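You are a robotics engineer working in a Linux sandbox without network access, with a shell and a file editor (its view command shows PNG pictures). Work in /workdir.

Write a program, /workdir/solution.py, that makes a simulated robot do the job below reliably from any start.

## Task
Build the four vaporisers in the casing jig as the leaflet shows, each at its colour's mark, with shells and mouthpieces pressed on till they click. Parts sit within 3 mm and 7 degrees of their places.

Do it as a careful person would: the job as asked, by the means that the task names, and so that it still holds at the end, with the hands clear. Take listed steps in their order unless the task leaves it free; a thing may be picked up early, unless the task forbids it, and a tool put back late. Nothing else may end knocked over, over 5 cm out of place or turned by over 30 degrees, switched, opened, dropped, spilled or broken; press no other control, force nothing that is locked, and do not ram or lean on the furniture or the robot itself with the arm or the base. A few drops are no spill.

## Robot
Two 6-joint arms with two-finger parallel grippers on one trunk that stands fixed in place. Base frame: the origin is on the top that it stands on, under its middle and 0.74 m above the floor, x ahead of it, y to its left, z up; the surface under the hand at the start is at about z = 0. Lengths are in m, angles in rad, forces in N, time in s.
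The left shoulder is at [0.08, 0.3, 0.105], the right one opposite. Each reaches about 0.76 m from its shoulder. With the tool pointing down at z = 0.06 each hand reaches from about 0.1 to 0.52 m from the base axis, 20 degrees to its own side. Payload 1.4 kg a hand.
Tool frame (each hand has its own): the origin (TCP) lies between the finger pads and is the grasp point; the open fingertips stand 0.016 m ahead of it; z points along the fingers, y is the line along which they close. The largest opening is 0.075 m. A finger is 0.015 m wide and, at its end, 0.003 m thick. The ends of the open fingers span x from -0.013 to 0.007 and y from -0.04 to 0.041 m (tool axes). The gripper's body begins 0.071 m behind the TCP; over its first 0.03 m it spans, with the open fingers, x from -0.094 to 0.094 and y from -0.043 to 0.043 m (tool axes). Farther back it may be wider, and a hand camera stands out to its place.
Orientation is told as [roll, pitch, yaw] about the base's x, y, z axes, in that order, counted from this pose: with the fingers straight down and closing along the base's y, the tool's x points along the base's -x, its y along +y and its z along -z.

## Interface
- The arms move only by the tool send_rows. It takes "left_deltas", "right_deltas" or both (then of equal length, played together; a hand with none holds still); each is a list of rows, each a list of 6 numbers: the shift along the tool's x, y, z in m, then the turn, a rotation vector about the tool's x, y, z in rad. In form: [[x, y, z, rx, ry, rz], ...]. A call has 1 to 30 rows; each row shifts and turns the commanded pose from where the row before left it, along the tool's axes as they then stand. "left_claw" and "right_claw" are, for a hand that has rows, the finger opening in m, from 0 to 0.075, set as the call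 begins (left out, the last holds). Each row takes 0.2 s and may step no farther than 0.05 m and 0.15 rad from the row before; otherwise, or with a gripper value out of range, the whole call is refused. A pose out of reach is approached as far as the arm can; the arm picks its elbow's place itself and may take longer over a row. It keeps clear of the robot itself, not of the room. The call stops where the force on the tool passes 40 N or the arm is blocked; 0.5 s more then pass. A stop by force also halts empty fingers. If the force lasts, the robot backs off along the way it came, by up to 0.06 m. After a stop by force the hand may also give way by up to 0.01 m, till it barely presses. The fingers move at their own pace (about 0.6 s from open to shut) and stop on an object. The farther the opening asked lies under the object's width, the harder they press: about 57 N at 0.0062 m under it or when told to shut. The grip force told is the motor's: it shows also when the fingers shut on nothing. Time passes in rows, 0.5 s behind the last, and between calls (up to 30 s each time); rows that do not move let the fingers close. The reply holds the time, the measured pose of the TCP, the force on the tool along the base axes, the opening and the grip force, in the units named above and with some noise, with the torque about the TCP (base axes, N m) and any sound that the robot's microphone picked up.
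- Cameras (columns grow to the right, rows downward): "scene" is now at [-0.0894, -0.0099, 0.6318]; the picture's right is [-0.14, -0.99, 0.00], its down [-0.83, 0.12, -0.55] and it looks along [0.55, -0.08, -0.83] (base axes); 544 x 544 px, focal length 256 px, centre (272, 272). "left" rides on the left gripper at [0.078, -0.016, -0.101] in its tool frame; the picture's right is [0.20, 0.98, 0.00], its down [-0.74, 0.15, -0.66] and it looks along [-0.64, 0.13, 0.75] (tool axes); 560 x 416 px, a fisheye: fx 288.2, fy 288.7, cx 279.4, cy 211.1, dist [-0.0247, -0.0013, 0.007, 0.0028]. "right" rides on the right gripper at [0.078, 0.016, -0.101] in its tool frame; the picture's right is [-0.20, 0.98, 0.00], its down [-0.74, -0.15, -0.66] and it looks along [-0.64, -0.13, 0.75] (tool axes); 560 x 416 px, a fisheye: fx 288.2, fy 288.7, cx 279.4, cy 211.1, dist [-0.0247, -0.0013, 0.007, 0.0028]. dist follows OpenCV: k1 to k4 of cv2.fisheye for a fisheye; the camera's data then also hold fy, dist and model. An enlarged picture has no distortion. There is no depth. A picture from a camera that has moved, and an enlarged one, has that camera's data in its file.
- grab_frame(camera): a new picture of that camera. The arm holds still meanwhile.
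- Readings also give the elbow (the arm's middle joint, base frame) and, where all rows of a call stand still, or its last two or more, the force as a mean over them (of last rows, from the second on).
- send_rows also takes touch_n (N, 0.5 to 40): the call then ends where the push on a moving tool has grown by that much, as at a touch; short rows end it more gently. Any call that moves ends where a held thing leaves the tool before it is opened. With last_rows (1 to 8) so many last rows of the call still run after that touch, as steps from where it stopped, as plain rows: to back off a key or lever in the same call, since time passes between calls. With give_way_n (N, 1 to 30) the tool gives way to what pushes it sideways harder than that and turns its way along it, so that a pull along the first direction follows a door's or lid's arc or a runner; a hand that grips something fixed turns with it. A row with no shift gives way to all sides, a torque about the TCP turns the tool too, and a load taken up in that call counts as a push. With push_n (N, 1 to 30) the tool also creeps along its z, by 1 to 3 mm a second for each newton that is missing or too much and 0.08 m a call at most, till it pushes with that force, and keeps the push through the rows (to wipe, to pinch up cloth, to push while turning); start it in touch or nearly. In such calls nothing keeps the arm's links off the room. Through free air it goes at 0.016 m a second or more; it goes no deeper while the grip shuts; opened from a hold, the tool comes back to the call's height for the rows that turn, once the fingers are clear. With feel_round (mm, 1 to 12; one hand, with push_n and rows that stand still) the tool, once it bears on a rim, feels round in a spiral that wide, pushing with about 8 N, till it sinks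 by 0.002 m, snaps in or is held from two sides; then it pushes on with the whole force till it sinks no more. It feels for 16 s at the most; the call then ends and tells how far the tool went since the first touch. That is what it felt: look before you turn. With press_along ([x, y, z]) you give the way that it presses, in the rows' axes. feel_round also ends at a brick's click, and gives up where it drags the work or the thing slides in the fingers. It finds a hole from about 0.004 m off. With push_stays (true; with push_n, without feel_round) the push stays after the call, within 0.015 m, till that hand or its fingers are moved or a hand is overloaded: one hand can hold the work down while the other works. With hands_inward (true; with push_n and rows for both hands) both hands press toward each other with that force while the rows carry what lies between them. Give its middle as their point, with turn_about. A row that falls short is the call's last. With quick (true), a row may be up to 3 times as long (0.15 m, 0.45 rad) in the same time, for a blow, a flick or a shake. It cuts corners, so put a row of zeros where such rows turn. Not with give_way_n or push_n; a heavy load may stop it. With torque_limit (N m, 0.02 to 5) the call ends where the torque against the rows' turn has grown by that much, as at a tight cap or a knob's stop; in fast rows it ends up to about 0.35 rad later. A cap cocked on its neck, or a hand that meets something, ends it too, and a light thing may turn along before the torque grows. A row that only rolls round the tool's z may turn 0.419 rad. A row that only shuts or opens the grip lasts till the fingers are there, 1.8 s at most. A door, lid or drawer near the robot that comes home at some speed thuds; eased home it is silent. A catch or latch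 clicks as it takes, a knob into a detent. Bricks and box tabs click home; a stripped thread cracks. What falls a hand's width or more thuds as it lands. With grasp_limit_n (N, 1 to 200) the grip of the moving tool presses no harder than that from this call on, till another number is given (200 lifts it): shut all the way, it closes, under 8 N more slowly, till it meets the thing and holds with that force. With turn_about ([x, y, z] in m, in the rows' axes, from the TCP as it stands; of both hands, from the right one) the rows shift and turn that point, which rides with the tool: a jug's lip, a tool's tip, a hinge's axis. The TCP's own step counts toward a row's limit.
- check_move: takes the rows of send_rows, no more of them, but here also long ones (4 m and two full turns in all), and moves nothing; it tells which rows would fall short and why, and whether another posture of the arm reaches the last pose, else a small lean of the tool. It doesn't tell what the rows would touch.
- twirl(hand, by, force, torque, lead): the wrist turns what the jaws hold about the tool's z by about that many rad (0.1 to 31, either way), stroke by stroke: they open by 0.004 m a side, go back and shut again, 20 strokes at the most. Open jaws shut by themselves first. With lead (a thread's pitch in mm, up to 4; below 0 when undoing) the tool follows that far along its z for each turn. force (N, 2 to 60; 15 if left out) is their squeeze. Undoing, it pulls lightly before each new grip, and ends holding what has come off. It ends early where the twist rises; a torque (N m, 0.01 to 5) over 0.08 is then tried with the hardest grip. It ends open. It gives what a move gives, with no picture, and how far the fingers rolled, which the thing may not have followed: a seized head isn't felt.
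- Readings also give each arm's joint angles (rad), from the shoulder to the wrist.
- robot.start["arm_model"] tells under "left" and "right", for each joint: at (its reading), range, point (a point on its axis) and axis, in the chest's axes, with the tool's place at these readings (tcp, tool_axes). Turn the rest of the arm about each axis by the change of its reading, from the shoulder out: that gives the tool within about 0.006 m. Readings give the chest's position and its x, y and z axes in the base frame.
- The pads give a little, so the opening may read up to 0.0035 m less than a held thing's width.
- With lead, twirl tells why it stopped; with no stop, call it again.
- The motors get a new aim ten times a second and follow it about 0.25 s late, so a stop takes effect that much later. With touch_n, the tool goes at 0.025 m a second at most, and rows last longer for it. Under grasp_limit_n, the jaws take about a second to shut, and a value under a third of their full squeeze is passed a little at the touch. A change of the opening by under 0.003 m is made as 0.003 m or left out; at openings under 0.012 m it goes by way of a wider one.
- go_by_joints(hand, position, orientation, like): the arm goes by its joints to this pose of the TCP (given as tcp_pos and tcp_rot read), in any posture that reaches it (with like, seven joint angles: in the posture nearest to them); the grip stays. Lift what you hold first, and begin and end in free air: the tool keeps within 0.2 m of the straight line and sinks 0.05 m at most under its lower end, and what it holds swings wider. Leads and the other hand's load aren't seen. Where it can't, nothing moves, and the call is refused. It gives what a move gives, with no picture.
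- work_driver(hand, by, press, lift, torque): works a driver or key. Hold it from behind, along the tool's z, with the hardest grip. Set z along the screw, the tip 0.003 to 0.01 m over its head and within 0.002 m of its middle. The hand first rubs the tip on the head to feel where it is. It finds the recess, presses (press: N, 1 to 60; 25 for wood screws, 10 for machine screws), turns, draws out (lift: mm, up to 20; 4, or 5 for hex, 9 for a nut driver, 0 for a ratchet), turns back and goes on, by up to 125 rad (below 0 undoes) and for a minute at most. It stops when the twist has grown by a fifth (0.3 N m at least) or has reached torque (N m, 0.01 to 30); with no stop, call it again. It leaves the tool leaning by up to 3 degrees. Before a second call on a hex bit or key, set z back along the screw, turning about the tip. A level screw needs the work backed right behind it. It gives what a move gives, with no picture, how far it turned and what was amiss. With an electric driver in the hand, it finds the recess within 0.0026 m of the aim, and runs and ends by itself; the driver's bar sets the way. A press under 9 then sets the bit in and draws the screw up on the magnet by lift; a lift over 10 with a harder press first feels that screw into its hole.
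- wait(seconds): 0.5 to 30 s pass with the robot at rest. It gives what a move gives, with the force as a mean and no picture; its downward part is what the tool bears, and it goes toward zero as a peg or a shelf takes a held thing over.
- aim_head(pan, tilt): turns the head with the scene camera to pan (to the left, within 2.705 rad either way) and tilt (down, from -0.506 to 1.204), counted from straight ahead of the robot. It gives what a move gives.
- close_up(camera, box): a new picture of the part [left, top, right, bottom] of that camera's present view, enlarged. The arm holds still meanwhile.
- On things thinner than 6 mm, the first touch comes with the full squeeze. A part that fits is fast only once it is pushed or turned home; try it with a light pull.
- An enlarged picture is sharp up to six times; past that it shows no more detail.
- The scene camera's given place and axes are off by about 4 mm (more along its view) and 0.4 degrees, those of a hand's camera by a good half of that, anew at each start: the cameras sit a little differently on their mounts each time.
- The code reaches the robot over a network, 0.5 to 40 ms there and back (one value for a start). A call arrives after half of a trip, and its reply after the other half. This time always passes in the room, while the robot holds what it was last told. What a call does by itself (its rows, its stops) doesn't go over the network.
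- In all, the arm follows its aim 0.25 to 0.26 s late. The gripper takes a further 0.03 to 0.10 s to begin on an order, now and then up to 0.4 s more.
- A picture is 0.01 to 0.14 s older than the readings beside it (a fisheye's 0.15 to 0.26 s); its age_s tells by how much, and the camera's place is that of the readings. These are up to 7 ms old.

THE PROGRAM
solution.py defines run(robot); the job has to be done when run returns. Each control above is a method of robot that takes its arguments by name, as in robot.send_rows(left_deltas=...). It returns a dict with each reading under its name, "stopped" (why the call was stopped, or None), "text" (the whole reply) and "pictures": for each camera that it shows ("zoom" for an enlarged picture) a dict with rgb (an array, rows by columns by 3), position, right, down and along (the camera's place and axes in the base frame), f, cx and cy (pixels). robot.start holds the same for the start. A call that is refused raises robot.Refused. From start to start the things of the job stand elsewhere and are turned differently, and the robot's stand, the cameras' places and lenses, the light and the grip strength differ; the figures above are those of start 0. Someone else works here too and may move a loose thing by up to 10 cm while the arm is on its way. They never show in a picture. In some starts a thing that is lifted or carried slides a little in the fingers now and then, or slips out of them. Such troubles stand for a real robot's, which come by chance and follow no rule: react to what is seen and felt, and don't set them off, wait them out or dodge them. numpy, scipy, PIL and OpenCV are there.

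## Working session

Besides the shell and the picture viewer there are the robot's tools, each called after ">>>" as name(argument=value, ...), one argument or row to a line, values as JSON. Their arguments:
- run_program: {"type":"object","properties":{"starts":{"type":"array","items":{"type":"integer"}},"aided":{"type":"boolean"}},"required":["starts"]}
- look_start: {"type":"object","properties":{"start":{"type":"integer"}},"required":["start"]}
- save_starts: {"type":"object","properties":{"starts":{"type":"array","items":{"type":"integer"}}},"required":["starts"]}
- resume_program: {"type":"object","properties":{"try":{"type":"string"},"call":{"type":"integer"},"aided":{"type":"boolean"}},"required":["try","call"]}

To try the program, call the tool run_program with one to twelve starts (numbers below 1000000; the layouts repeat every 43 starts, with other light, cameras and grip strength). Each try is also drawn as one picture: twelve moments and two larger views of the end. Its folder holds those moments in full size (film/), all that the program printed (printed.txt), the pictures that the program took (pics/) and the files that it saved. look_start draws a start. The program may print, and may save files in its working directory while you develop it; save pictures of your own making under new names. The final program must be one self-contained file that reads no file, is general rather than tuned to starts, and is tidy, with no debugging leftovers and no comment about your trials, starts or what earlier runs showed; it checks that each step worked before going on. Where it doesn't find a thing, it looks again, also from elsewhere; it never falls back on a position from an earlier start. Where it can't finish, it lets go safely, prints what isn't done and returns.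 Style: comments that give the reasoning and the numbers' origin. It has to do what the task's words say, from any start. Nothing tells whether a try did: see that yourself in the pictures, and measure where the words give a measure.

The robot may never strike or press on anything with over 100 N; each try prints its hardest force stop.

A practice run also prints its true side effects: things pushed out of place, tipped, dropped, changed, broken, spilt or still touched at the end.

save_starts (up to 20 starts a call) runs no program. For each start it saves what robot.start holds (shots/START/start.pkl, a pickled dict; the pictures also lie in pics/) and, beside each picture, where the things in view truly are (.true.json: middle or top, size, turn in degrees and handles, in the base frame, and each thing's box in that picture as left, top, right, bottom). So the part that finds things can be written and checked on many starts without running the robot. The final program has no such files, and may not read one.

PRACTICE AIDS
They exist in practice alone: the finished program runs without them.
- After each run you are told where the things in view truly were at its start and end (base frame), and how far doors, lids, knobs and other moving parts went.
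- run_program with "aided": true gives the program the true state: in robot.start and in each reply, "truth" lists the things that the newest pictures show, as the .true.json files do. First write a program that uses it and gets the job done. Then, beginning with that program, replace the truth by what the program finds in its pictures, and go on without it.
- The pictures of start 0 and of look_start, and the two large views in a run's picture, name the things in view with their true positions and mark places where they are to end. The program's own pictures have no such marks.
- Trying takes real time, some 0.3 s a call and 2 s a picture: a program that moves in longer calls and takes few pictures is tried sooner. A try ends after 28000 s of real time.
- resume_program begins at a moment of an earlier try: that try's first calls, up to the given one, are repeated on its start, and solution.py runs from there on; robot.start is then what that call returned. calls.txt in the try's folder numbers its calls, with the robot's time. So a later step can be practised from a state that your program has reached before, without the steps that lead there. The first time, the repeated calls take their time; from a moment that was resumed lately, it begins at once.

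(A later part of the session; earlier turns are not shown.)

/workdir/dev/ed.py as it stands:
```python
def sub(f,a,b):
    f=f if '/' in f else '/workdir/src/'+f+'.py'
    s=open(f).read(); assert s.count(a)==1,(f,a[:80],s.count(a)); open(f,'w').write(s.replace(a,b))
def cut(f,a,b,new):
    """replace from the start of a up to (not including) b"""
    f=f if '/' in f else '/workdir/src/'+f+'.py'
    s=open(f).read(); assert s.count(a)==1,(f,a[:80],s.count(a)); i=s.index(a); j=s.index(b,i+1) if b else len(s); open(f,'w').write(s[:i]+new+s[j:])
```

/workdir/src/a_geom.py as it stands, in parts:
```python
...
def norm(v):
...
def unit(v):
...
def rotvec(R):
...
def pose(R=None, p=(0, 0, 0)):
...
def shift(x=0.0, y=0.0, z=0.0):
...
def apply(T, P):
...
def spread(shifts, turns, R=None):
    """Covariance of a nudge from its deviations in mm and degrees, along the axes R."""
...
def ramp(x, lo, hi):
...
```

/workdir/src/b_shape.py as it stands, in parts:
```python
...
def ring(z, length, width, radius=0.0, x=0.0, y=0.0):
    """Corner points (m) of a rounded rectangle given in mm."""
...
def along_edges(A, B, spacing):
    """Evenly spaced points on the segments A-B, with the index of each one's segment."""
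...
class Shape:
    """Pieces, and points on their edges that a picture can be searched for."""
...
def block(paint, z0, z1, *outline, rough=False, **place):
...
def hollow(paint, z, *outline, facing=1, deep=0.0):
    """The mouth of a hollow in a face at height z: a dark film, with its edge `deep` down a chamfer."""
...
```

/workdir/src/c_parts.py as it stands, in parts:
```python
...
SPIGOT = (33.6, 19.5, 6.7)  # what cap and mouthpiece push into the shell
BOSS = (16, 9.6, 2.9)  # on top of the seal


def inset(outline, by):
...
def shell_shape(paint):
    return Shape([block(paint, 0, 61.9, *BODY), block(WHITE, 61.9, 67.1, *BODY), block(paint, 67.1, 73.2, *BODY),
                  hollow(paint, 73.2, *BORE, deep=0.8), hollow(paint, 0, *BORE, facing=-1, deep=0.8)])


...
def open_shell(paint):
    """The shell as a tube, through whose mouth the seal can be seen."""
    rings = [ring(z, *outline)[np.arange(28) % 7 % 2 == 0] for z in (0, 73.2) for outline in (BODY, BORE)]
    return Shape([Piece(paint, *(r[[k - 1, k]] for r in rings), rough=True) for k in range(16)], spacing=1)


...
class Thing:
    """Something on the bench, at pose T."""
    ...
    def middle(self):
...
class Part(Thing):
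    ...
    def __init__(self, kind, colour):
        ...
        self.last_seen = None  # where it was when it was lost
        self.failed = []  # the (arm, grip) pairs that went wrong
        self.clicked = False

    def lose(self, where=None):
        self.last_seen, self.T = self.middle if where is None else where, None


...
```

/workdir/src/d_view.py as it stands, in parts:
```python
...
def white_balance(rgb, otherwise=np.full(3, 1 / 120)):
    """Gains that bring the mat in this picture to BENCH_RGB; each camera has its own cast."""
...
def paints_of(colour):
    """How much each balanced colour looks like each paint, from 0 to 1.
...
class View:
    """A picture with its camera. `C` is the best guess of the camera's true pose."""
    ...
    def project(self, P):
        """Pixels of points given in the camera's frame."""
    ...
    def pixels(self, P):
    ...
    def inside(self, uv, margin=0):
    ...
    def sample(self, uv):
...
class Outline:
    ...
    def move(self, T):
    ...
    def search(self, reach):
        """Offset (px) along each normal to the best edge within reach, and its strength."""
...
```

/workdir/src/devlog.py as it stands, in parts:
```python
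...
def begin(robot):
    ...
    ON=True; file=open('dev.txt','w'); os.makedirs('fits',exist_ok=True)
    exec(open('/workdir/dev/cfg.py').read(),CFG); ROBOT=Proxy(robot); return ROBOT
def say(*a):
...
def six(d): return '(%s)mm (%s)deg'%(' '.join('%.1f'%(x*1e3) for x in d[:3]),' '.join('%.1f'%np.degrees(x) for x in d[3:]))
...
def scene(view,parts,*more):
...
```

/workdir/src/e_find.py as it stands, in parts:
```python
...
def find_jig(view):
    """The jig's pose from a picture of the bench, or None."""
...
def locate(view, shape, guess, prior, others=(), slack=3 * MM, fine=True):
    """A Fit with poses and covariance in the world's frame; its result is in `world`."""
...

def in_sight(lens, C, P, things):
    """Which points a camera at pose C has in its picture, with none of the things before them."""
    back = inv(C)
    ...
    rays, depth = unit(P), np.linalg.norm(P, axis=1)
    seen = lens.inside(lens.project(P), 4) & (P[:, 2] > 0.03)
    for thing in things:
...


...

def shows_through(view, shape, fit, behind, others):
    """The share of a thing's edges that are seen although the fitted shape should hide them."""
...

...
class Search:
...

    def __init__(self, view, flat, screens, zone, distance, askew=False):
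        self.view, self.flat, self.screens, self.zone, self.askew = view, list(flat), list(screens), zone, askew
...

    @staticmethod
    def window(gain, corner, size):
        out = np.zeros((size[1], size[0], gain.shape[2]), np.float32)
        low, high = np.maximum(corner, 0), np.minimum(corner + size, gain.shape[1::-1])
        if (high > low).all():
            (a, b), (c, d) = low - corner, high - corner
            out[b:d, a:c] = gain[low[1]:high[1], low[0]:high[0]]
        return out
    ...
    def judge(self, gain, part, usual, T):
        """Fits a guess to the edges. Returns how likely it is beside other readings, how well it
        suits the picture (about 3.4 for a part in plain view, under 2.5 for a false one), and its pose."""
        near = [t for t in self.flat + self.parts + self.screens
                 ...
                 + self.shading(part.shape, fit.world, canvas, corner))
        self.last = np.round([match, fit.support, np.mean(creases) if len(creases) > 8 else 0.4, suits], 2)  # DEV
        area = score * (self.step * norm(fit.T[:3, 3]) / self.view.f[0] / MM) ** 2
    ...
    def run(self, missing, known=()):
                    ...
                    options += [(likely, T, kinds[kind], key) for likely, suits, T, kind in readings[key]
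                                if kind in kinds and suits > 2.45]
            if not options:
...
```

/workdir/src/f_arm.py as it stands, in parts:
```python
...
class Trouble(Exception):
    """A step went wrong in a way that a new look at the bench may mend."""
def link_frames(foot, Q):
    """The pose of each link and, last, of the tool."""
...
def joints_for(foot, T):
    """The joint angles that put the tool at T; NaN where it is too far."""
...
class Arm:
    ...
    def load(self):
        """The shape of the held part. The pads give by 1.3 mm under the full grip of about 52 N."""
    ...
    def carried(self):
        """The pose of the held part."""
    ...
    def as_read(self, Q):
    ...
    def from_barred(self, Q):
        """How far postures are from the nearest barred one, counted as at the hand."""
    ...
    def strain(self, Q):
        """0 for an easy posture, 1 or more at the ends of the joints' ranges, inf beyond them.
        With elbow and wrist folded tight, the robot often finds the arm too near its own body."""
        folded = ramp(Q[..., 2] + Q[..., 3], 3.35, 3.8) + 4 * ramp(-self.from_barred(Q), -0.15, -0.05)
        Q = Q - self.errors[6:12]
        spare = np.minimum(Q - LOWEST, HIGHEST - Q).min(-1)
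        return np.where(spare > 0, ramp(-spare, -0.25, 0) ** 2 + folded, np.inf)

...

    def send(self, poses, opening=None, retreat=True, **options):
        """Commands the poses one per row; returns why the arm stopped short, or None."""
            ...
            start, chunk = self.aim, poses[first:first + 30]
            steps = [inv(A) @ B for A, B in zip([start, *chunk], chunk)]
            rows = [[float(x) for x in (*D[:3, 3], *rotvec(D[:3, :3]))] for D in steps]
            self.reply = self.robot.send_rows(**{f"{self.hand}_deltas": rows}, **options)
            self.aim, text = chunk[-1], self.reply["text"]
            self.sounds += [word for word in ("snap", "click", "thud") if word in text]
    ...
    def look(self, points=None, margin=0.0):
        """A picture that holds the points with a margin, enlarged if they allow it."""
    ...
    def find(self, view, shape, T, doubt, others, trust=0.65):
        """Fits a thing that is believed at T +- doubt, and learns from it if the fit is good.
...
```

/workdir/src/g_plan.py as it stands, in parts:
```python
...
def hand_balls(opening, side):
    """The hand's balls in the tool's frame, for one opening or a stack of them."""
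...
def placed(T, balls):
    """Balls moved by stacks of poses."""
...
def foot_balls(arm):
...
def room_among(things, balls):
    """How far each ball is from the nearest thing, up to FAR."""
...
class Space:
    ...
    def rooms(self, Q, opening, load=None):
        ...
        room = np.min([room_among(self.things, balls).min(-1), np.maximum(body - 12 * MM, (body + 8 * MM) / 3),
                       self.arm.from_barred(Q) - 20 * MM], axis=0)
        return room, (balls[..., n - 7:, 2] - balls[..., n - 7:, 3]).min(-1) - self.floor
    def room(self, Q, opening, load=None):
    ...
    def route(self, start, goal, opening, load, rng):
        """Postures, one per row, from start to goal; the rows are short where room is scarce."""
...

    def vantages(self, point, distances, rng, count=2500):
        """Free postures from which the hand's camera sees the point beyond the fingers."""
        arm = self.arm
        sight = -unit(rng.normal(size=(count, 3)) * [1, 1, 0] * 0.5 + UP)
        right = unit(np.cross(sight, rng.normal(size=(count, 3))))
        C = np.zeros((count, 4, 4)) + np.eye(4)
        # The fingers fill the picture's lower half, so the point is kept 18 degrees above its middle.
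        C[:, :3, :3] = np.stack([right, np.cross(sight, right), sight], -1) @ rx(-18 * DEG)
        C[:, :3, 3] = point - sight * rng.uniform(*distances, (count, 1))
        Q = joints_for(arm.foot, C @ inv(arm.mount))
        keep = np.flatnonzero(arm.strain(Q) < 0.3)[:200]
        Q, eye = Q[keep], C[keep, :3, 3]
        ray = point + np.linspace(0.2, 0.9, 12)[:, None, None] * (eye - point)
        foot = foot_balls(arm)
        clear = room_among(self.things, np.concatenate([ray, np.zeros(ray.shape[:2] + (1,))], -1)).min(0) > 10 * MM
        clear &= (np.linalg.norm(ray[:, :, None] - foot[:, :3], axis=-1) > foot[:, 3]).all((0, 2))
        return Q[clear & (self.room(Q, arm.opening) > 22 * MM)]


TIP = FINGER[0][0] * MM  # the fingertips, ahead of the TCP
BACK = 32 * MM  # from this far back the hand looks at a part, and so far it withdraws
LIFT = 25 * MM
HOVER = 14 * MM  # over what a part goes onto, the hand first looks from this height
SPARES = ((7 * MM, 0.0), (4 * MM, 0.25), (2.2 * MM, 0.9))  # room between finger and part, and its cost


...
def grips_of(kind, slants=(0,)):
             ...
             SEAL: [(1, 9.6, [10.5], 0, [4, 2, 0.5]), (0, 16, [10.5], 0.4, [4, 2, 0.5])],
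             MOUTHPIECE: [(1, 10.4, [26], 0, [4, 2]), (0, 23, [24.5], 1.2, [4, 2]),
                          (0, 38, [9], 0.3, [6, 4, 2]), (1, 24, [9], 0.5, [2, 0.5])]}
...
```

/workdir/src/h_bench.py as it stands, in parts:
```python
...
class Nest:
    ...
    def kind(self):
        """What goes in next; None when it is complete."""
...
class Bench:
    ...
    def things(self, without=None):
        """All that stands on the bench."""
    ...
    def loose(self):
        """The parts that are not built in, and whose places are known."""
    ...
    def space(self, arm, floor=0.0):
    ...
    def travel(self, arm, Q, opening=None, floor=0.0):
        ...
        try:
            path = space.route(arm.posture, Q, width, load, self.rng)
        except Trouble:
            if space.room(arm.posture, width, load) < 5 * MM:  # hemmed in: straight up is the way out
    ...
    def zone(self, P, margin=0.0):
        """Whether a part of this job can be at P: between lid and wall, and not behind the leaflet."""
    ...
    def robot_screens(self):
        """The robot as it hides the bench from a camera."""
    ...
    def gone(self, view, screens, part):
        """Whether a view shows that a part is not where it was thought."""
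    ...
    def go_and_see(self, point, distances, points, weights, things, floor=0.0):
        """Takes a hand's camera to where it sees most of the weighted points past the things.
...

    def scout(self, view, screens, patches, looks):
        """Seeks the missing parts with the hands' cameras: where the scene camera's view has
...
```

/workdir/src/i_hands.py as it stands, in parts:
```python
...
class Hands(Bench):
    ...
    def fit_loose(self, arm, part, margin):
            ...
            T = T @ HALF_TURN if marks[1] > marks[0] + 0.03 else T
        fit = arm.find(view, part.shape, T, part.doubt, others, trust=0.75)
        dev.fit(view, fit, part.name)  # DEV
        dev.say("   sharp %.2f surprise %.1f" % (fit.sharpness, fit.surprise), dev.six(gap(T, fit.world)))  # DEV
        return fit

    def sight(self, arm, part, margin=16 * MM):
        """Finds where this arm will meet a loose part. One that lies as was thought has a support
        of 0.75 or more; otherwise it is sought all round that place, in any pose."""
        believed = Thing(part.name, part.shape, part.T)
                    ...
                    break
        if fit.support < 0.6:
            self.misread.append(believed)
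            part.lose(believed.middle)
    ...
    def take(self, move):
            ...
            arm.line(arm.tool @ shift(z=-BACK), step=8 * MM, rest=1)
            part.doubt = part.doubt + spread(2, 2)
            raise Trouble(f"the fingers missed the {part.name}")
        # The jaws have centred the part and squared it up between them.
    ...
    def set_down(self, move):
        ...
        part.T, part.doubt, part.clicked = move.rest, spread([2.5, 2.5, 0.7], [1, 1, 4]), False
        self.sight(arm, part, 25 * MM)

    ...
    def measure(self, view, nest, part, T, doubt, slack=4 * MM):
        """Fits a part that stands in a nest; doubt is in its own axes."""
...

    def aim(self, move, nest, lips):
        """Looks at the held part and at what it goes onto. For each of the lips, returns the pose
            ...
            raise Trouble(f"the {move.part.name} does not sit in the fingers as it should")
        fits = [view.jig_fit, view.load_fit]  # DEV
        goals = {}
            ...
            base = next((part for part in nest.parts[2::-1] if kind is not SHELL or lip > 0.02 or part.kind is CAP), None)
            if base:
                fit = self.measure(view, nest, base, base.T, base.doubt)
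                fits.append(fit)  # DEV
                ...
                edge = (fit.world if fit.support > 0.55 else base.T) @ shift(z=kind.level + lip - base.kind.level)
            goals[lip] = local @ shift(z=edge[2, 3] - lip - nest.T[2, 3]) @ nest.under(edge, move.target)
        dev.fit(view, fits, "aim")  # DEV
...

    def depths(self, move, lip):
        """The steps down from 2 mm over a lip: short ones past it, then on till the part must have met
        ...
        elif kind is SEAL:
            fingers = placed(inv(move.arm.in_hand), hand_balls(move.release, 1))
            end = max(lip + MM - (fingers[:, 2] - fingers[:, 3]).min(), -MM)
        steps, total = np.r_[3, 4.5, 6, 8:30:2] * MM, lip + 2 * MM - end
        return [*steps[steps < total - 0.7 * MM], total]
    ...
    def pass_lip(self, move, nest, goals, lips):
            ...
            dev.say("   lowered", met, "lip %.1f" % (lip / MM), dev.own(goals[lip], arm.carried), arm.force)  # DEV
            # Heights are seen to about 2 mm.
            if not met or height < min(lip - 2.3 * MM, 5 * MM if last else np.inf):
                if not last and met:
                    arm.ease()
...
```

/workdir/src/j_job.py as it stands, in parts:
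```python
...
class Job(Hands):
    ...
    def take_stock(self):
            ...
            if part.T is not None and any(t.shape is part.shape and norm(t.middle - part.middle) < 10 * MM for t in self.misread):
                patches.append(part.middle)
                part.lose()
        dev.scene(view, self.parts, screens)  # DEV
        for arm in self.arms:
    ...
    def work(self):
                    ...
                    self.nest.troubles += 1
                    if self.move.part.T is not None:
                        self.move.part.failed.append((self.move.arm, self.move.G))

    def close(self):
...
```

```bash
cd /workdir; python3 - <<'E'
import pickle
D=pickle.load(open('runs/017_start0/body.pkl','rb'))
import collections,re
print(len(D))
seen=set()
for h,W,t in D:
    k=re.sub(r'[-\d\.]+','N',t)[:200]
    k=re.sub(r'(N, )+','',k)
    if k not in seen and len(seen)<9: seen.add(k); print(t[:600]); print('--')
E
```

```text
480
left hand would fall short: row 25, 26, 27, 28, 29, 30 (row 25: the arm would meet the robot's body; short by 0.018 m and 0.035 rad; no clear posture reaches the last pose from here; it does with the tool turned by [0.052, 0.07, -0.524] rad about the base axes)
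--
left hand would fall short: row 28, 29, 30 (row 28: the arm would meet the robot's body; short by 0.011 m and 0.052 rad; no clear posture reaches the last pose from here)
--
every row is in reach
--
left hand would fall short: row 29, 30 (row 29: the arm would meet the robot's body; short by 0.013 m and 0.052 rad; no clear posture reaches the last pose from here; it does with the tool turned by [0.157, -0.14, -0.157] rad about the base axes)
--
left hand would fall short: row 23, 24, 25, 26, 27, 28, 29, 30 (row 23: the arm would meet the robot's body; short by 0.005 m and 0.017 rad; no clear posture reaches the last pose from here; it does with the tool turned by [-0.436, -0.227, -0.175] rad about the base axes)
--
left hand would fall short: row 27, 28, 29, 30 (row 27: the arm would meet the robot's body; short by 0.007 m and 0.017 rad; no clear posture reaches the last pose from here; it does with the tool turned by [-0.122, 0.506, 0.052] rad about the base axes)
--
left hand would fall short: row 19, 20, 21, 22, 23, 24, 25, 26, 27, 28, 29, 30 (row 19: the arm would meet the robot's body; short by 0.006 m and 0.035 rad; no clear posture reaches the last pose from here; it does with the tool turned by [-0.384, -0.227, 0.262] rad about the base axes)
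--
left hand would fall short: row 26, 27, 28, 29, 30 (row 26: the arm would meet the other arm; short by 0.011 m and 0.0 rad; no clear posture reaches the last pose from here)
--
left hand would fall short: row 30 (row 30: the arm would meet the robot's body; short by 0.004 m and 0.017 rad; no clear posture reaches the last pose from here; it does with the tool turned by [0.192, 0.157, 0.105] rad about the base axes)
--
```

```bash
cd /workdir; export OMP_NUM_THREADS=1 OPENBLAS_NUM_THREADS=1; cp -r src hist/src_1620; cat > /tmp/e1.py <<'E'
import sys; sys.path.insert(0,'/workdir/dev')
from ed import *
# --- arm: reaching across, asking the robot
sub('f_arm','''        With elbow and wrist folded tight, the robot often finds the arm too near its own body."""
        folded = ramp(Q[..., 2] + Q[..., 3], 3.35, 3.8) + 4 * ramp(-self.from_barred(Q), -0.15, -0.05)
''','''        With elbow and wrist folded tight, or with the arm right across the front of the pole, the
        robot often finds it too near its own body."""
        near = (ramp(Q[..., 2] + Q[..., 3], 3.35, 3.8) + 1.5 * ramp(-self.side * Q[..., 0], 1.3, 1.65)
                + 4 * ramp(-self.from_barred(Q), -0.15, -0.05))
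''')
sub('f_arm','** 2 + folded, np.inf)','** 2 + near, np.inf)')
sub('f_arm','''            steps = [inv(A) @ B for A, B in zip([start, *chunk], chunk)]
            rows = [[float(x) for x in (*D[:3, 3], *rotvec(D[:3, :3]))] for D in steps]
            self.reply = self.robot.send_rows(**{f"{self.hand}_deltas": rows}, **options)
''','''            self.reply = self.robot.send_rows(**self.rows(chunk), **options)
''')
sub('f_arm','''    def send(self, poses''','''    def rows(self, poses):
        """The argument of a call that takes the command through these poses."""
        steps = [inv(A) @ B for A, B in zip([self.aim, *poses], poses)]
        return {f"{self.hand}_deltas": [[float(x) for x in (*D[:3, 3], *rotvec(D[:3, :3]))] for D in steps]}

    def refuses(self, path):
        """Asks the robot whether it would go through these postures; the first that it would not is barred."""
        Q = path[::-(len(path) // 30 + 1)][::-1]
        text = self.robot.check_move(**self.rows(link_frames(self.read_foot, self.as_read(Q))[-1]))["text"]
        short = re.search(r"short: row (\\d+)", text)
        if short:
            dev.say("   ?", text[:200], len(Q))  # DEV
            self.barred = np.vstack([self.barred, Q[int(short[1]) - 1]])
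        return bool(short)

    def send(self, poses''')
sub('g_plan','self.arm.from_barred(Q) - 20 * MM]','self.arm.from_barred(Q) / 2]')
sub('h_bench','''            path = space.route(arm.posture, Q, width, load, self.rng)
''','''            for _ in range(6):
                path = space.route(arm.posture, Q, width, load, self.rng)
                if not arm.refuses(path) or arm.from_barred(Q) < 10 * MM:
                    break
''')
# --- vantages
cut('g_plan','    def vantages(','\n\nTIP =','''    def vantages(self, point, distances, rng, count=2500):
        """Free postures from which the hand's camera sees the point beyond the fingers. Near an arm's
        foot there are few; then a flatter, farther view will do, with the point off the picture's middle."""
        arm, found = self.arm, np.zeros((0, 6))
        for bold in (0, 0.5, 1, 1, 1):
            sight = -unit(rng.normal(size=(count, 3)) * [1, 1, 0] * (0.5 + 0.4 * bold) + UP)
            right = unit(np.cross(sight, rng.normal(size=(count, 3))))
            C = np.zeros((count, 4, 4)) + np.eye(4)
            # The fingers fill the picture's lower half, so the point is kept some 18 degrees above its middle.
            turns = (rng.uniform(-1, 1, (count, 3)) * [10, 30, 0] * bold - [18, 0, 0]) * DEG
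            C[:, :3, :3] = np.stack([right, np.cross(sight, right), sight], -1) @ Rotation.from_rotvec(turns).as_matrix()
            C[:, :3, 3] = point - sight * rng.uniform(distances[0], distances[1] + 0.1 * bold, (count, 1))
            Q = joints_for(arm.foot, C @ inv(arm.mount))
            keep = np.flatnonzero(arm.strain(Q) < 0.3 + 0.6 * bold)[:200]
            Q, eye = Q[keep], C[keep, :3, 3]
            ray = point + np.linspace(0.2, 0.9, 12)[:, None, None] * (eye - point)
            clear = room_among(self.things, np.dstack([ray, np.zeros(ray.shape[:2])])).min(0) > 10 * MM
            robot = np.vstack([foot_balls(arm), self.robot])
            clear &= (np.linalg.norm(ray[:, :, None] - robot[:, :3], axis=-1) > robot[:, 3] - 10 * MM).all((0, 2))
            if clear.any():
                found = np.vstack([found, Q[clear][self.room(Q[clear], arm.opening) > 22 * MM]])
            if len(found) >= 12:
                break
        return found
''')
E
python3 /tmp/e1.py; cat > /tmp/v1.py <<'E'
import sys,glob,time; sys.path[:0]=['/workdir/src','/workdir/dev']
import devlog as dev
from j_job import *
job=dev.load(sorted(glob.glob('/workdir/runs/018_start3/ck*.pkl'))[0])[0]
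t=time.time()
for x in np.arange(0.58,-0.07,-0.08):
    print('%5.2f'%x,' '.join(('%2d/%2d'%tuple(min(99,len(job.space(a,HIGH).vantages(np.array([x,y,0.01]),(0.21,0.3),job.rng))) for a in job.arms) if job.zone((x,y,0)) else '  .  ') for y in np.arange(0.58,-0.7,-0.08)))
print(time.time()-t)
E
python3 /tmp/v1.py
```

```text
 0.58   .     .     .     .     .     .   38/47 14/18   .     .     .     .     .    2/25  0/39  0/26
 0.50   .     .     .     .     .     .   45/43 42/43 42/58 12/51 38/59 13/51 20/56 11/56  1/51  0/33
 0.42   .     .     .     .     .     .   29/50 52/50 41/43 33/57 13/65 32/61 39/58 27/64  2/57  1/39
 0.34   .     .     .     .     .     .   39/56 60/60 55/55 59/60 30/64 39/72 42/62 12/69  7/62  0/56
 0.26   .     .     .     .     .     .   55/55 64/63 69/68 54/44 21/19 39/35 13/16 27/57  7/71  0/48
 0.18   .     .     .     .     .     .   37/55 55/62 56/65 44/25 35/22 12/13 17/28 12/37  7/65  0/62
 0.10   .     .     .     .     .     .   18/51 57/54 50/28 50/16 24/ 7 22/ 0 26/14 14/13  2/51  0/63
 0.02   .     .     .     .     .     .   32/27 25/29 18/26 23/13 15/ 0 24/ 0  5/12  2/12  0/58  0/64
-0.06   .     .     .     .     .     .   13/16 19/15 20/21 20/10 13/ 0 18/10  6/15  0/36  0/61  0/64
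6.349600553512573
```

```bash
cd /workdir; python3 - <<'E'
import json,glob,numpy as np
out=[]
for s in range(20):
    seen={}
    for f in glob.glob(f'shots/{s}/**/*.true.json',recursive=True):
        d=json.load(open(f)); 
        L=d if isinstance(d,list) else d.get('things',d)
        for t in L: seen[t['name'],tuple(np.round(t.get('centre') or t.get('middle') or t.get('top'),2))]=t
    if s==0: print([k[0] for k in seen]); print(list(seen.values())[0])
    jig=[k[1] for k in seen if 'jig' in k[0]]
    P=np.array([k[1] for k in seen if any(w in k[0] for w in('cap','core','shell','seal','mouth'))])
    if jig: j=np.array(jig[0]); print(s,j[:2],len(P),'x',P[:,0].min(),P[:,0].max(),'y-yj',(P[:,1]-j[1]).min().round(2),(P[:,1]-j[1]).max().round(2),'y',P[:,1].min(),P[:,1].max())
    else: print(s,'nojig',len(P),'x',P[:,0].min(),P[:,0].max(),'y',P[:,1].min(),P[:,1].max())
E
```

```text
['red end cap', 'padded core', 'top seal', 'yellow end cap', 'padded core', 'top seal', 'blue end cap', 'top seal', 'purple end cap', 'padded core', 'top seal', 'red shell', 'red mouthpiece', 'yellow shell', 'yellow mouthpiece', 'blue shell']
{'name': 'red end cap', 'centre': [0.228, 0.257, 0.009], 'size': [0.038, 0.024, 0.017], 'yaw': -19.0, 'tilt': 0, 'foot_top_z': [0.0, 0.017], 'box': [246, -112, 299, -82]}
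0 nojig 16 x 0.07 0.5 y -0.34 0.26
1 nojig 16 x 0.13 0.48 y -0.36 0.29
2 nojig 16 x 0.11 0.48 y -0.34 0.34
3 nojig 16 x 0.07 0.53 y -0.57 0.09
4 nojig 16 x 0.12 0.52 y -0.36 0.36
5 nojig 16 x 0.09 0.48 y -0.57 0.12
6 nojig 16 x -0.0 0.46 y -0.36 0.35
7 nojig 16 x 0.12 0.47 y -0.2 0.41
8 nojig 16 x 0.08 0.44 y -0.4 0.24
9 nojig 16 x 0.09 0.48 y -0.37 0.3
10 nojig 16 x 0.07 0.49 y -0.16 0.37
11 nojig 16 x 0.0 0.44 y -0.41 0.25
12 nojig 16 x 0.13 0.5 y -0.23 0.42
13 nojig 16 x 0.1 0.43 y -0.44 0.16
14 nojig 16 x 0.03 0.48 y -0.23 0.41
15 nojig 16 x 0.15 0.53 y -0.18 0.44
16 nojig 16 x 0.16 0.49 y -0.34 0.29
17 nojig 16 x 0.11 0.49 y -0.64 0.01
18 nojig 16 x 0.04 0.51 y -0.7 -0.14
19 nojig 16 x 0.14 0.48 y -0.66 -0.02
```

```bash
cd /workdir; export OMP_NUM_THREADS=1; python3 - <<'E'
import sys; sys.path[:0]=['/workdir/src','/workdir/dev']
import json,glob,pickle,numpy as np
from e_find import *
np.set_printoptions(precision=2,suppress=True,linewidth=200)
A=[]
for s in range(20):
    seen={}
    for f in glob.glob(f'shots/{s}/**/*.true.json',recursive=True):
        d=json.load(open(f)); 
        L=d if isinstance(d,list) else d.get('things',d)
        for t in L: seen[t['name'],tuple(np.round(t['centre'],3))]=t
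    pic=pickle.load(open(f'shots/{s}/start.pkl','rb'))['pictures']['scene']
    J=find_jig(View(pic,white_balance(pic['rgb'][200:350,200:350])))
    P=np.array([k[1] for k in seen if any(w in k[0] for w in('cap','core','shell','seal','mouth'))])
    if J is None: print(s,None); continue
    L=apply(inv(J),P); A+=[(s,*l[:2],*p[:2],k[0]) for l,p,k in zip(L,P,seen)]
    print(s,J[:2,3],L.min(0)[:2],L.max(0)[:2])
for a in A:
    d=min(np.hypot(a[3]-0.06,a[4]-0.3),np.hypot(a[3]-0.06,a[4]+0.3))
    if d<0.125 or a[3]<0.06 or d>0.5: print(a[0],np.array(a[3:5]),round(d,3),a[5])
E
```

```text
0 [ 0.25 -0.06] [-0.32 -0.18] [0.27 0.24]
1 [ 0.31 -0.01] [-0.3  -0.18] [0.35 0.17]
2 [0.31 0.04] [-0.3 -0.2] [0.38 0.17]
3 [ 0.3  -0.21] [-0.3  -0.23] [0.36 0.23]
4 [ 0.3 -0. ] [-0.36 -0.18] [0.35 0.22]
5 [ 0.31 -0.22] [-0.34 -0.23] [0.35 0.16]
6 [0.25 0.04] [-0.31 -0.25] [0.4 0.2]
7 [0.3  0.09] [-0.32 -0.19] [0.3  0.17]
8 [ 0.3  -0.01] [-0.25 -0.23] [0.39 0.14]
9 [ 0.31 -0.01] [-0.31 -0.22] [0.36 0.17]
10 [0.3  0.04] [-0.33 -0.23] [0.2  0.19]
11 [ 0.25 -0.01] [-0.26 -0.25] [0.39 0.18]
12 [0.31 0.09] [-0.33 -0.18] [0.32 0.2 ]
13 [ 0.26 -0.11] [-0.27 -0.16] [0.33 0.16]
14 [0.3  0.09] [-0.32 -0.27] [0.33 0.18]
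15 [0.31 0.09] [-0.35 -0.16] [0.28 0.22]
16 [ 0.3  -0.01] [-0.3  -0.15] [0.34 0.19]
17 [ 0.3  -0.31] [-0.32 -0.2 ] [0.33 0.19]
18 [ 0.3  -0.41] [-0.27 -0.26] [0.3 0.2]
19 [ 0.31 -0.31] [-0.29 -0.17] [0.36 0.17]
0 [ 0.15 -0.26] 0.103 top seal
1 [0.16 0.29] 0.097 blue end cap
2 [ 0.15 -0.27] 0.094 top seal
4 [0.48 0.02] 0.501 padded core
5 [ 0.11 -0.41] 0.125 top seal
6 [-0.   -0.19] 0.122 top seal
7 [0.17 0.29] 0.107 blue end cap
9 [0.15 0.3 ] 0.088 blue end cap
11 [0.   0.21] 0.106 blue end cap
12 [ 0.13 -0.23] 0.1 top seal
13 [ 0.17 -0.24] 0.121 top seal
14 [ 0.03 -0.08] 0.223 padded core
15 [0.15 0.26] 0.103 blue end cap
17 [ 0.49 -0.61] 0.53 padded core
17 [ 0.15 -0.3 ] 0.09 top seal
18 [ 0.18 -0.3 ] 0.118 yellow end cap
18 [ 0.04 -0.15] 0.15 blue end cap
18 [ 0.51 -0.7 ] 0.605 padded core
19 [ 0.17 -0.28] 0.113 top seal
```

```bash
cd /workdir; export OMP_NUM_THREADS=1 OPENBLAS_NUM_THREADS=1; cat > /tmp/e2.py <<'E'
import sys; sys.path.insert(0,'/workdir/dev')
from ed import *
# --- parts remember where they have been sought
sub('c_parts','''        self.failed = []  # the (arm''','''        self.unseen = 1.0  # for each cell of the bench, the odds that it was overlooked there since then
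        self.failed = []  # the (arm''')
sub('c_parts','''        self.last_seen, self.T = self.middle if where is None else where, None
''','''        self.last_seen, self.T, self.unseen = self.middle if where is None else where, None, 1.0
''')
sub('e_find','''def in_sight(lens, C, P, things):''','''def in_sight(lens, C, P, things, margin=4):''')
sub('e_find','lens.inside(lens.project(P), 4)','lens.inside(lens.project(P), margin)')
cut('h_bench','    def scout(',None,'''    def scout(self, view, screens, hints, looks):
        """Seeks the missing parts with the hands' cameras: where there are hints of them, such as
        unexplained paint, where they were last seen, and where the scene camera's view could not see."""
        cells = np.array([(x, y, 10 * MM) for x in np.arange(-0.06, 0.62, 0.02) for y in np.arange(-0.85, 0.85, 0.02)
                          if self.zone((x, y, 0)) and np.hypot(x - 0.06, abs(y) - 0.3) < 0.7])
        cells[room_among(self.furniture[:2], np.c_[cells, np.zeros(len(cells))]) < 20 * MM, 2] = 25 * MM
        free = room_among(self.things() + screens, np.c_[cells, np.zeros(len(cells))]) > 0
        blur = np.exp(-0.5 * (cdist(cells, cells) / 0.04) ** 2)

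        def around(P, radius):
            return 0.0 if P is None else np.exp(-0.5 * (np.linalg.norm((cells - P)[:, :2], axis=1) / radius) ** 2)

        # Things are seldom put down level with the arms' feet or behind them.
        hidden = np.where(in_sight(view, view.C, cells, self.things() + screens), 0.05, 1.0) \\
            * (0.15 + ramp(cells[:, 0], -0.02, 0.08))
        for _ in range(looks):
            missing = self.missing()
            if not missing:
                return
            hinted = sum(8 * around(P, 0.02) for P in hints)
            weights = free * sum(part.unseen * (hidden * (1 + 5 * around(part.last_seen, 0.12))
                                                + 3 * around(part.last_seen, 0.04) + hinted) for part in missing)
            point = cells[(blur @ weights).argmax()]
            close, fade = around(point, 0.11) > 0.6, 1 - 0.6 * around(point, 0.04)
            for part in missing:
                part.unseen = part.unseen * fade
            arm = self.go_and_see(point, (0.21, 0.3), cells[close], weights[close],
                                  self.things() + self.robot_screens()[1::2], HIGH)
            if arm is None:
                continue
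            view, screens = arm.look(cells[close], 15 * MM), self.robot_screens() + arm.screens()
            for part in self.loose():
                if norm(part.middle - point) < 0.11 and self.gone(view, screens, part):
                    part.lose()
            for askew in (False, True):
                patches = self.search(view, screens, norm(point - view.C[:3, 3]), self.missing(), askew)
            hints = hints + [P for P in patches if all(norm(P - Q) > 0.03 for Q in hints)]
            seen = close & in_sight(view, view.C, cells, self.things() + screens, 30)
            for part in missing:
                part.unseen = part.unseen * np.where(seen, 0.15, 1)
            dev.scene(view, self.parts, screens)  # DEV
''')
sub('j_job','''                patches.append(part.middle)
                part.lose()
''','''                patches.append(part.middle)
                part.T = None
''')
# --- search: a second opinion from the fine fit
sub('e_find','''        self.last = np.round(''','''        if 1.9 < suits < self.SUITS:  # odd light spoils paint and shading, but no false part has such sharp edges
            fine = locate(self.view, part.shape, fit.world, spread(2, 2), near, 2 * MM)
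            suits += 0.55 * (fine.sharpness > 0.5 and fine.evidence > 40)
        self.last = np.round(''')
sub('e_find','if kind in kinds and suits > 2.45]','if kind in kinds and suits > self.SUITS]')
sub('e_find','''    def __init__(self, view, flat, screens''','''    SUITS = 2.45  # a part in plain view suits the picture by about 3.4, a false one by less than this

    def __init__(self, view, flat, screens''')
sub('e_find','''        """Fits a guess to the edges. Returns how likely it is beside other readings, how well it
        suits the picture (about 3.4 for a part in plain view, under 2.5 for a false one), and its pose."""''','''        """Fits a guess to the edges. Returns how likely it is beside other readings, how well it
        suits the picture, and its pose."""''')
# --- the band of a shell
sub('e_find','''def shows_through(''','''def band_wrong(view, shell, T, others):
    """Whether the white band is seen at the other end of a shell than pose T has it."""
    coloured = []
    for z in (BAND, LENGTH - BAND):
        corners = ring(z, *BODY)
        P = apply(T, along_edges(corners, np.roll(corners, 1, 0), 2 * MM)[0])
        P = P[in_sight(view, view.C, P, others + [Thing("shell", shell.shape, T)])]
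        coloured.append(paints_of(view.sample(view.pixels(P)[None]))[0, :, shell.paint].mean() if len(P) > 7 else 0.5)
    dev.say("   band %.2f %.2f" % tuple(coloured))  # DEV
    band_wrong.last = coloured  # DEV
    return coloured[0] > coloured[1] + 0.3


def shows_through(''')
sub('c_parts','''BOSS = (16, 9.6, 2.9)  # on top of the seal
''','''BOSS = (16, 9.6, 2.9)  # on top of the seal
LENGTH, BAND = 73.2, 64.5  # of the shell, and the middle of its white band
''')
sub('c_parts','''    return Shape([block(paint, 0, 61.9, *BODY), block(WHITE, 61.9, 67.1, *BODY), block(paint, 67.1, 73.2, *BODY),
                  hollow(paint, 73.2, *BORE''','''    return Shape([block(paint, 0, BAND - 2.6, *BODY), block(WHITE, BAND - 2.6, BAND + 2.6, *BODY),
                  block(paint, BAND + 2.6, LENGTH, *BODY),
                  hollow(paint, LENGTH, *BORE''')
sub('c_parts','for z in (0, 73.2) for outline','for z in (0, LENGTH) for outline')
# --- sight
sub('i_hands','''        fit = arm.find(view, part.shape, T, part.doubt, others, trust=0.75)
''','''        fit = arm.find(view, part.shape, T, part.doubt, others, trust=0.75)
        if part.kind is SHELL and band_wrong(view, part, fit.world, others + arm.screens()):
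            T = fit.world @ shift(z=LENGTH * MM) @ pose(rx(np.pi))
            fit = arm.find(view, part.shape, T, part.doubt, others, trust=np.inf)
''')
sub('i_hands','''    def sight(self, arm, part, margin=16 * MM):
        """Finds where this arm will meet a loose part. One that lies as was thought has a support
        of 0.75 or more; otherwise it is sought all round that place, in any pose."""''','''    def sight(self, arm, part, margin=16 * MM, least=0.45):
        """Finds where this arm will meet a loose part. One that lies as was thought mostly has a support
        of 0.75 or more; otherwise it is sought all round that place, in any pose. If nothing better
        turns up, the `least` will do: white on white, half of an outline is not to be seen."""''')
sub('i_hands','''        if fit.support < 0.6:
            self.misread''','''        if fit.support < least:
            self.misread''')
sub('i_hands','self.sight(arm, part, 25 * MM)','self.sight(arm, part, 25 * MM, 0.35)')
sub('i_hands','''            part.doubt = part.doubt + spread(2, 2)
''','''            part.doubt = part.doubt + spread([2, 2, 0], [0, 0, 2])
''')
sub('j_job','''                    if self.move.part.T is not None:
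                        self.move.part.failed.append((self.move.arm, self.move.G))
''','''                    ways = [self.move.G, HALF_TURN @ self.move.G][:1 + self.move.part.kind.symmetric]
                    self.move.part.failed += [(self.move.arm, G) for G in ways]
''')
sub('g_plan','MOUTHPIECE: [(1, 10.4, [26], 0','MOUTHPIECE: [(1, 10.4, [26.8], 0')
# --- lips
sub('i_hands','''    def depths(self, move, lip):''','''    @staticmethod
    def fingers_down(move, lip):
        """The height of the held part at which the opened fingers come level with the lip."""
        fingers = placed(inv(move.arm.in_hand), hand_balls(move.release, 1))
        return lip - (fingers[:, 2] - fingers[:, 3]).min()

    def depths(self, move, lip):''')
sub('i_hands','''            fingers = placed(inv(move.arm.in_hand), hand_balls(move.release, 1))
            end = max(lip + MM - (fingers[:, 2] - fingers[:, 3]).min(), -MM)
''','''            end = max(self.fingers_down(move, lip) + MM, -MM)
''')
sub('i_hands','''            # Heights are seen to about 2 mm.
            if not met or height < min(lip - 2.3 * MM, 5 * MM if last else np.inf):
''','''            # Heights are seen to about 2 mm, so a stop that is less far past the lip may be on it.
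            past = lip - 2.3 * MM
            if last:
                past = min(past, (2.6 if kind.clicks and tried < 4 and not move.begun else 5) * MM)
            if kind is CAP and tried:  # the fingers may have stopped it, on the nest's rim
                past = max(past, self.fingers_down(move, lip) + MM)
            if not met or height < past:
''')
cut('i_hands','''            if base:
                fit = self.measure(view, nest, base''','''            goals[lip] = local''','''            # Close under a shell too little of the cap is seen, and its pose from before is the better one.
            if base and not (kind is SHELL and base.kind is CAP and arm.carried[2, 3] < 45 * MM):
                fit = self.measure(view, nest, base, base.T, base.doubt)
                fits.append(fit)  # DEV
                dev.say("   base", dev.six(gap(base.T, fit.world)))  # DEV
                if fit.count > 80 and fit.support < 0.3 and not move.begun:
                    dev.fit(view, fits, "aim")  # DEV
                    raise Trouble(f"the {base.name} is no longer in its place")
                edge = (fit.world if fit.support > 0.55 else base.T) @ shift(z=kind.level + lip - base.kind.level)
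            elif base:
                edge = base.T @ shift(z=kind.level + lip)
''')
E
python3 /tmp/e2.py; grep -E "MOVE.*shell.*final|base|peck|lowered|built  *\(" runs/018_start0/dev.txt | awk '/MOVE.*shell/{p=1} /MOVE.*seal/{p=0} p' | cut -c1-150 | head -70
```

```text
 408  734 MOVE yellow shell left cost 1.1 width 24 height 36 lean 12 final
 441  768    base (0.1 0.4 -0.1)mm (-0.0 -0.3 -0.2)deg
 441  768    base (0.0 0.0 0.0)mm (0.1 -0.0 0.4)deg
 443  773    base (0.3 0.4 -0.5)mm (-0.0 -0.2 -0.5)deg
 443  773    base (-0.0 -0.0 0.0)mm (0.1 -0.0 0.2)deg
 446  778    peck 0 (0.1 -0.5 65.0)mm (-0.1 -0.2 0.0)deg [-1.2  0.7 -0.1]
 450  785    lowered False lip 63.5 (0.1 -0.0 58.3)mm (0.1 -0.5 -0.0)deg [ 1.5 -0.6  1.4]
 453  792    base (0.0 0.1 -0.1)mm (-0.0 -0.0 -0.0)deg
 456  797    peck 0 (-0.3 -0.2 10.5)mm (-0.0 0.3 -0.2)deg [ 0.1  1.3 -0.9]
 462  809    lowered True lip 7.4 (-1.3 0.8 -0.7)mm (-0.0 0.3 -0.2)deg [ 0.8 -0.1  7.2]
 469  822    built (-0.0 0.2 -0.9)mm (-0.0 0.5 0.4)deg mark 0.00 [('yellow shell', [0.253, -0.029, 0.053], 0, -90.0)]
 510  900 MOVE blue shell right cost 0.5 width 24 height 48 lean 12 final
 534  948 MOVE blue shell left cost 1.7 width 24 height 48 lean 18 final
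 558  984    base (0.0 -0.0 0.3)mm (-0.0 -0.3 -0.1)deg
 558  984    base (-0.2 0.3 -0.1)mm (0.0 -0.1 0.2)deg
 560  991    base (-0.2 0.0 -0.2)mm (-0.0 0.2 -0.0)deg
 560  991    base (-0.1 0.5 -0.4)mm (-0.0 -0.0 0.5)deg
 563  998    peck 0 (-1.2 -1.2 66.4)mm (0.0 0.2 -0.0)deg [-2.2  3.  -0.8]
 567 1005    lowered False lip 63.5 (-0.5 0.3 57.5)mm (0.2 0.0 0.0)deg [ 1.1 -4.3  0.9]
 570 1012    base (0.0 -0.0 -0.0)mm (-0.0 -0.0 -0.0)deg
 572 1018    peck 0 (0.1 -0.1 9.1)mm (-0.2 -0.3 -0.2)deg [ 0.  -0.5 -0.4]
 578 1029    lowered True lip 7.4 (-0.9 -0.3 -0.9)mm (-0.1 -0.1 -0.2)deg [-0.7 -0.6  4.3]
 586 1046    built (1.0 -0.0 -0.7)mm (-0.1 0.2 0.7)deg mark 0.00 []
 619 1105 MOVE red shell left cost 0.4 width 24 height 60 lean 12 final
 637 1128    base (0.1 0.1 0.0)mm (0.0 -0.3 -0.5)deg
 637 1128    base (0.2 -0.1 0.2)mm (0.1 0.0 -0.1)deg
 639 1132    base (0.2 -0.1 -0.1)mm (-0.0 -0.5 -0.3)deg
 639 1132    base (0.2 -0.2 0.2)mm (0.1 0.0 0.1)deg
 642 1136    peck 0 (0.3 -0.5 66.2)mm (0.3 0.1 0.1)deg [-1.7  1.5 -1.3]
 646 1141    lowered False lip 63.5 (0.2 0.0 58.8)mm (0.3 -0.1 0.0)deg [ 0.5 -0.3  0.1]
 649 1147    base (0.1 -0.0 0.1)mm (-0.0 0.1 -0.1)deg
 651 1152    peck 0 (0.3 0.2 9.2)mm (-0.0 -0.2 -0.0)deg [ 0.6 -0.7  0.3]
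 657 1165    lowered True lip 7.4 (0.4 -0.3 -1.2)mm (-0.1 0.1 0.1)deg [-0.1 -0.2  5. ]
 664 1179    built (0.1 0.6 -1.2)mm (0.1 0.5 1.9)deg mark 0.00 [('red shell', [0.253, 0.033, 0.053], 0, 91.0)]
 718 1271 MOVE purple shell right cost 0.5 width 24 height 60 lean 12 final
 736 1304    base (-0.1 0.1 0.3)mm (0.0 0.2 0.0)deg
 736 1304    base (-0.1 -0.1 -0.2)mm (-0.1 0.0 -0.1)deg
 738 1310    base (0.1 0.1 0.2)mm (-0.1 -0.1 0.4)deg
 738 1311    base (-0.1 -0.1 -0.2)mm (-0.1 0.0 -0.2)deg
 739 1313    peck 0 (0.2 0.0 65.0)mm (0.1 -0.2 0.2)deg [-0.2  0.1  0.8]
 742 1321    lowered False lip 63.5 (-0.4 -0.7 57.1)mm (0.2 -0.1 0.3)deg [1.8 0.  0. ]
 745 1328    base (-0.3 -0.5 -0.5)mm (0.1 -0.0 0.3)deg
 748 1334    peck 0 (-0.1 0.3 9.6)mm (0.1 0.2 -0.1)deg [ 0.5  0.9 -0.7]
 754 1347    lowered True lip 7.4 (-0.1 -0.7 -0.6)mm (0.1 0.1 -0.1)deg [1.  0.9 7.2]
 761 1361    built (0.3 -0.5 -1.2)mm (0.1 -0.5 0.3)deg mark 0.00 []
 790 1420    base (-0.1 0.2 -1.0)mm (0.0 -0.1 -0.7)deg
 792 1424    base (-0.1 0.1 -1.1)mm (0.0 0.0 0.4)deg
 795 1432    peck 0 (0.2 -0.5 11.6)mm (0.1 -0.2 -0.2)deg [ 1.  -0.8  0.6]
 800 1443    lowered False lip 9.7 (1.5 0.6 1.5)mm (0.1 -0.4 -0.3)deg [ 0.6 -0.3  1.6]
 803 1451    built (-0.0 -0.4 0.4)mm (-0.2 -0.4 1.8)deg mark 0.00 [('top seal', [0.069, 0.092, 0.007], 0, 13.0), ('top seal', [0.253, 0.033, 0.087], 0
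 828 1497    base (0.0 0.4 -0.1)mm (-0.3 -0.3 -1.0)deg
 830 1501    base (0.1 0.3 0.0)mm (-0.4 -0.3 -1.3)deg
 832 1505    peck 0 (-0.1 -0.0 11.6)mm (-0.1 0.1 -0.2)deg [ 0.  -0.4  0.9]
 837 1515    lowered False lip 9.7 (0.3 -0.9 2.4)mm (-0.1 0.1 -0.3)deg [-0.6  0.1  0.6]
 840 1524    built (-0.2 0.9 0.6)mm (0.4 0.5 -1.5)deg mark 0.00 [('top seal', [0.254, -0.029, 0.087], 0, 89.0), ('top seal', [0.253, 0.033, 0.087], 0,
 858 1559    base (0.0 0.4 -0.3)mm (-0.4 -0.2 -1.6)deg
 860 1564    base (-0.1 0.6 -1.0)mm (-0.4 0.2 -1.8)deg
 863 1570    peck 0 (-0.1 -1.2 11.4)mm (-0.1 0.0 0.2)deg [-0.8 -0.5 -0.2]
 868 1582    lowered False lip 9.7 (-0.7 0.7 3.1)mm (0.0 0.1 0.3)deg [-0.4  1.2  1.1]
 871 1590    built (0.3 -0.1 0.1)mm (-0.3 0.4 -0.2)deg mark 0.00 [('top seal', [0.254, -0.029, 0.087], 0, 89.0), ('top seal', [0.253, 0.033, 0.087], 0
 889 1624    base (0.1 -0.3 -1.0)mm (0.6 0.6 0.6)deg
 890 1630    base (0.0 -0.3 -1.2)mm (0.6 0.7 0.5)deg
 894 1636    peck 0 (0.1 -0.4 11.8)mm (-0.0 0.1 0.1)deg [-0.6  1.2  0.2]
 898 1646    lowered False lip 9.7 (-0.6 0.8 1.9)mm (0.2 0.2 0.2)deg [-0.4  0.6  0.1]
 902 1654    built (1.3 -0.2 0.1)mm (0.5 -0.2 0.6)deg mark 0.00 [('top seal', [0.254, -0.029, 0.087], 0, 89.0), ('top seal', [0.253, 0.033, 0.087], 0,
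 977 1782    base (0.4 0.3 0.1)mm (-0.3 -0.2 -0.6)deg
 978 1786    base (0.4 0.3 -0.0)mm (-0.3 -0.3 -0.8)deg
 982 1792    peck 0 (0.6 -0.1 7.3)mm (-0.1 -0.4 -0.3)deg [0.5 0.5 0.2]
 986 1803    lowered True lip 5.0 (0.3 -0.1 -0.8)mm (-0.1 -0.4 -0.4)deg [0.2 1.  6. ]
 994 1822    built (-0.4 0.3 -0.7)mm (-0.2 0.1 -1.0)deg mark 0.00 [('yellow mouthpiece', [0.253, -0.029, 0.1], 0, 89.0)]
```

```bash
cd /workdir; export OMP_NUM_THREADS=1 OPENBLAS_NUM_THREADS=1; cat > /tmp/e3.py <<'E'
import sys; sys.path.insert(0,'/workdir/dev')
from ed import *
cut('i_hands','''            # Close under a shell too little''','''            goals[lip] = local''','''            if base:
                edge = self.refit(view, nest, base, move) @ shift(z=kind.level + lip - base.kind.level)
''')
sub('i_hands','''    def aim(self, move, nest, lips):''','''    def refit(self, view, nest, base, move):
        """The pose of a built part that the held one is about to go onto."""
        if move.part.kind is SHELL and base.kind is CAP and move.arm.carried[2, 3] < 45 * MM:
            return base.T  # close under the shell too little of the cap is seen
        fit = self.measure(view, nest, base, base.T, base.doubt)
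        view.fits.append(fit)  # DEV
        dev.say("   base", dev.six(gap(base.T, fit.world)))  # DEV
        if fit.count > 80 and fit.support < 0.3 and not move.begun:
            dev.fit(view, view.fits, "aim")  # DEV
            raise Trouble(f"the {base.name} is no longer in its place")
        if base.kind is CAP and fit.support > 0.7:  # it has 1.5 mm of play in the nest, and may have been pushed
            base.T = shift(z=base.T[2, 3] - fit.world[2, 3]) @ fit.world
        return fit.world if fit.support > 0.55 else base.T

    def aim(self, move, nest, lips):''')
sub('i_hands','''        fits = [view.jig_fit, view.load_fit]  # DEV''','''        view.fits = [view.jig_fit, view.load_fit]  # DEV''')
sub('i_hands','''        dev.fit(view, fits, "aim")  # DEV
        return goals''','''        dev.fit(view, view.fits, "aim")  # DEV
        return goals''')
sub('h_bench','''                if not arm.refuses(path) or arm.from_barred(Q) < 10 * MM:
                    break
''','''                if not arm.refuses(path):
                    break
                if arm.from_barred(Q) < 5 * MM:
                    raise Trouble(f"the {arm.hand} arm would meet the robot itself")
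''')
E
python3 /tmp/e3.py; python3 dev/handsearch.py '018_start*' 2>&1 | tail -12; cat dev/obs.py
```

```text
('018_start1', 111) top seal t1 d0.25 OK ('suits 2.54', array([0.97, 1.  , 0.31, 2.54]), array([-1.,  2., -0.]), 't1')
('018_start1', 113) red shell t1 d0.25 OK ('suits 2.47', array([0.69, 0.68, 0.48, 2.47]), array([0., 0., 0.]), 't1')
('018_start3', 19) core t0 d0.21 OK ('suits 2.63', array([0.91, 0.65, 0.32, 2.63]), array([ 0., -0.,  0.]), 't1')
('018_start3', 19) top seal t1 d0.23 OK ('suits 2.60', array([0.98, 1.  , 0.34, 2.6 ]), array([-0.,  0., -0.]), 't0')
('018_start3', 23) core t0 d0.28 OK ('suits 2.59', array([0.84, 0.61, 0.34, 2.59]), array([-1.,  1.,  0.]), 't0')
('018_start3', 85) core t0 d0.27 OK ('suits 2.57', array([0.78, 0.76, 0.34, 2.57]), array([1., 1., 0.]), 't1')
('018_start3', 89) core t0 d0.27 OK ('suits 2.61', array([0.83, 0.86, 0.34, 2.61]), array([0., 0., 0.]), 't0')
('018_start3', 89) purple mouthpiece t111 d0.26 OK ('suits 2.64', array([0.84, 0.96, 0.3 , 2.64]), array([-1., -0.,  0.]), 't109')
('018_start3', 90) yellow mouthpiece t0 d0.29 OK ('suits 2.47', array([0.88, 1.  , 0.39, 2.47]), array([ 0., -1., -0.]), 't0')
('018_start3', 159) yellow mouthpiece t0 d0.29 OK ('suits 2.69', array([0.87, 1.  , 0.37, 2.69]), array([-1.,  0.,  0.]), 't0')
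('018_start3', 190) yellow mouthpiece t0 d0.27 OK ('suits 2.67', array([0.87, 1.  , 0.35, 2.67]), array([-1., -0., -0.]), 't0')
39 39
import sys,glob,re; sys.path[:0]=['/workdir/dev','/workdir/src']
import devlog as dev
def tagged(runs,pat):
    """(file,tag,view,fits) of the fits whose log line matches"""
    for r in runs:
        for d in sorted(glob.glob(f'/workdir/runs/{r:03d}_start*')):
            try: L=open(d+'/dev.txt').read().split('\n')
            except OSError: continue
            part=''
            for l in L:
                m=re.search(r'MOVE (.*?) (left|right)',l)
                if m: part=m.group(1)
                m=re.search(r'#(\d+) (.*?) sup',l)
                if m and re.search(pat,part+'|'+m.group(2)):
                    f=f'{d}/fits/{int(m.group(1)):03d}.pkl'
                    yield (f[14:],*dev.load(f))
```

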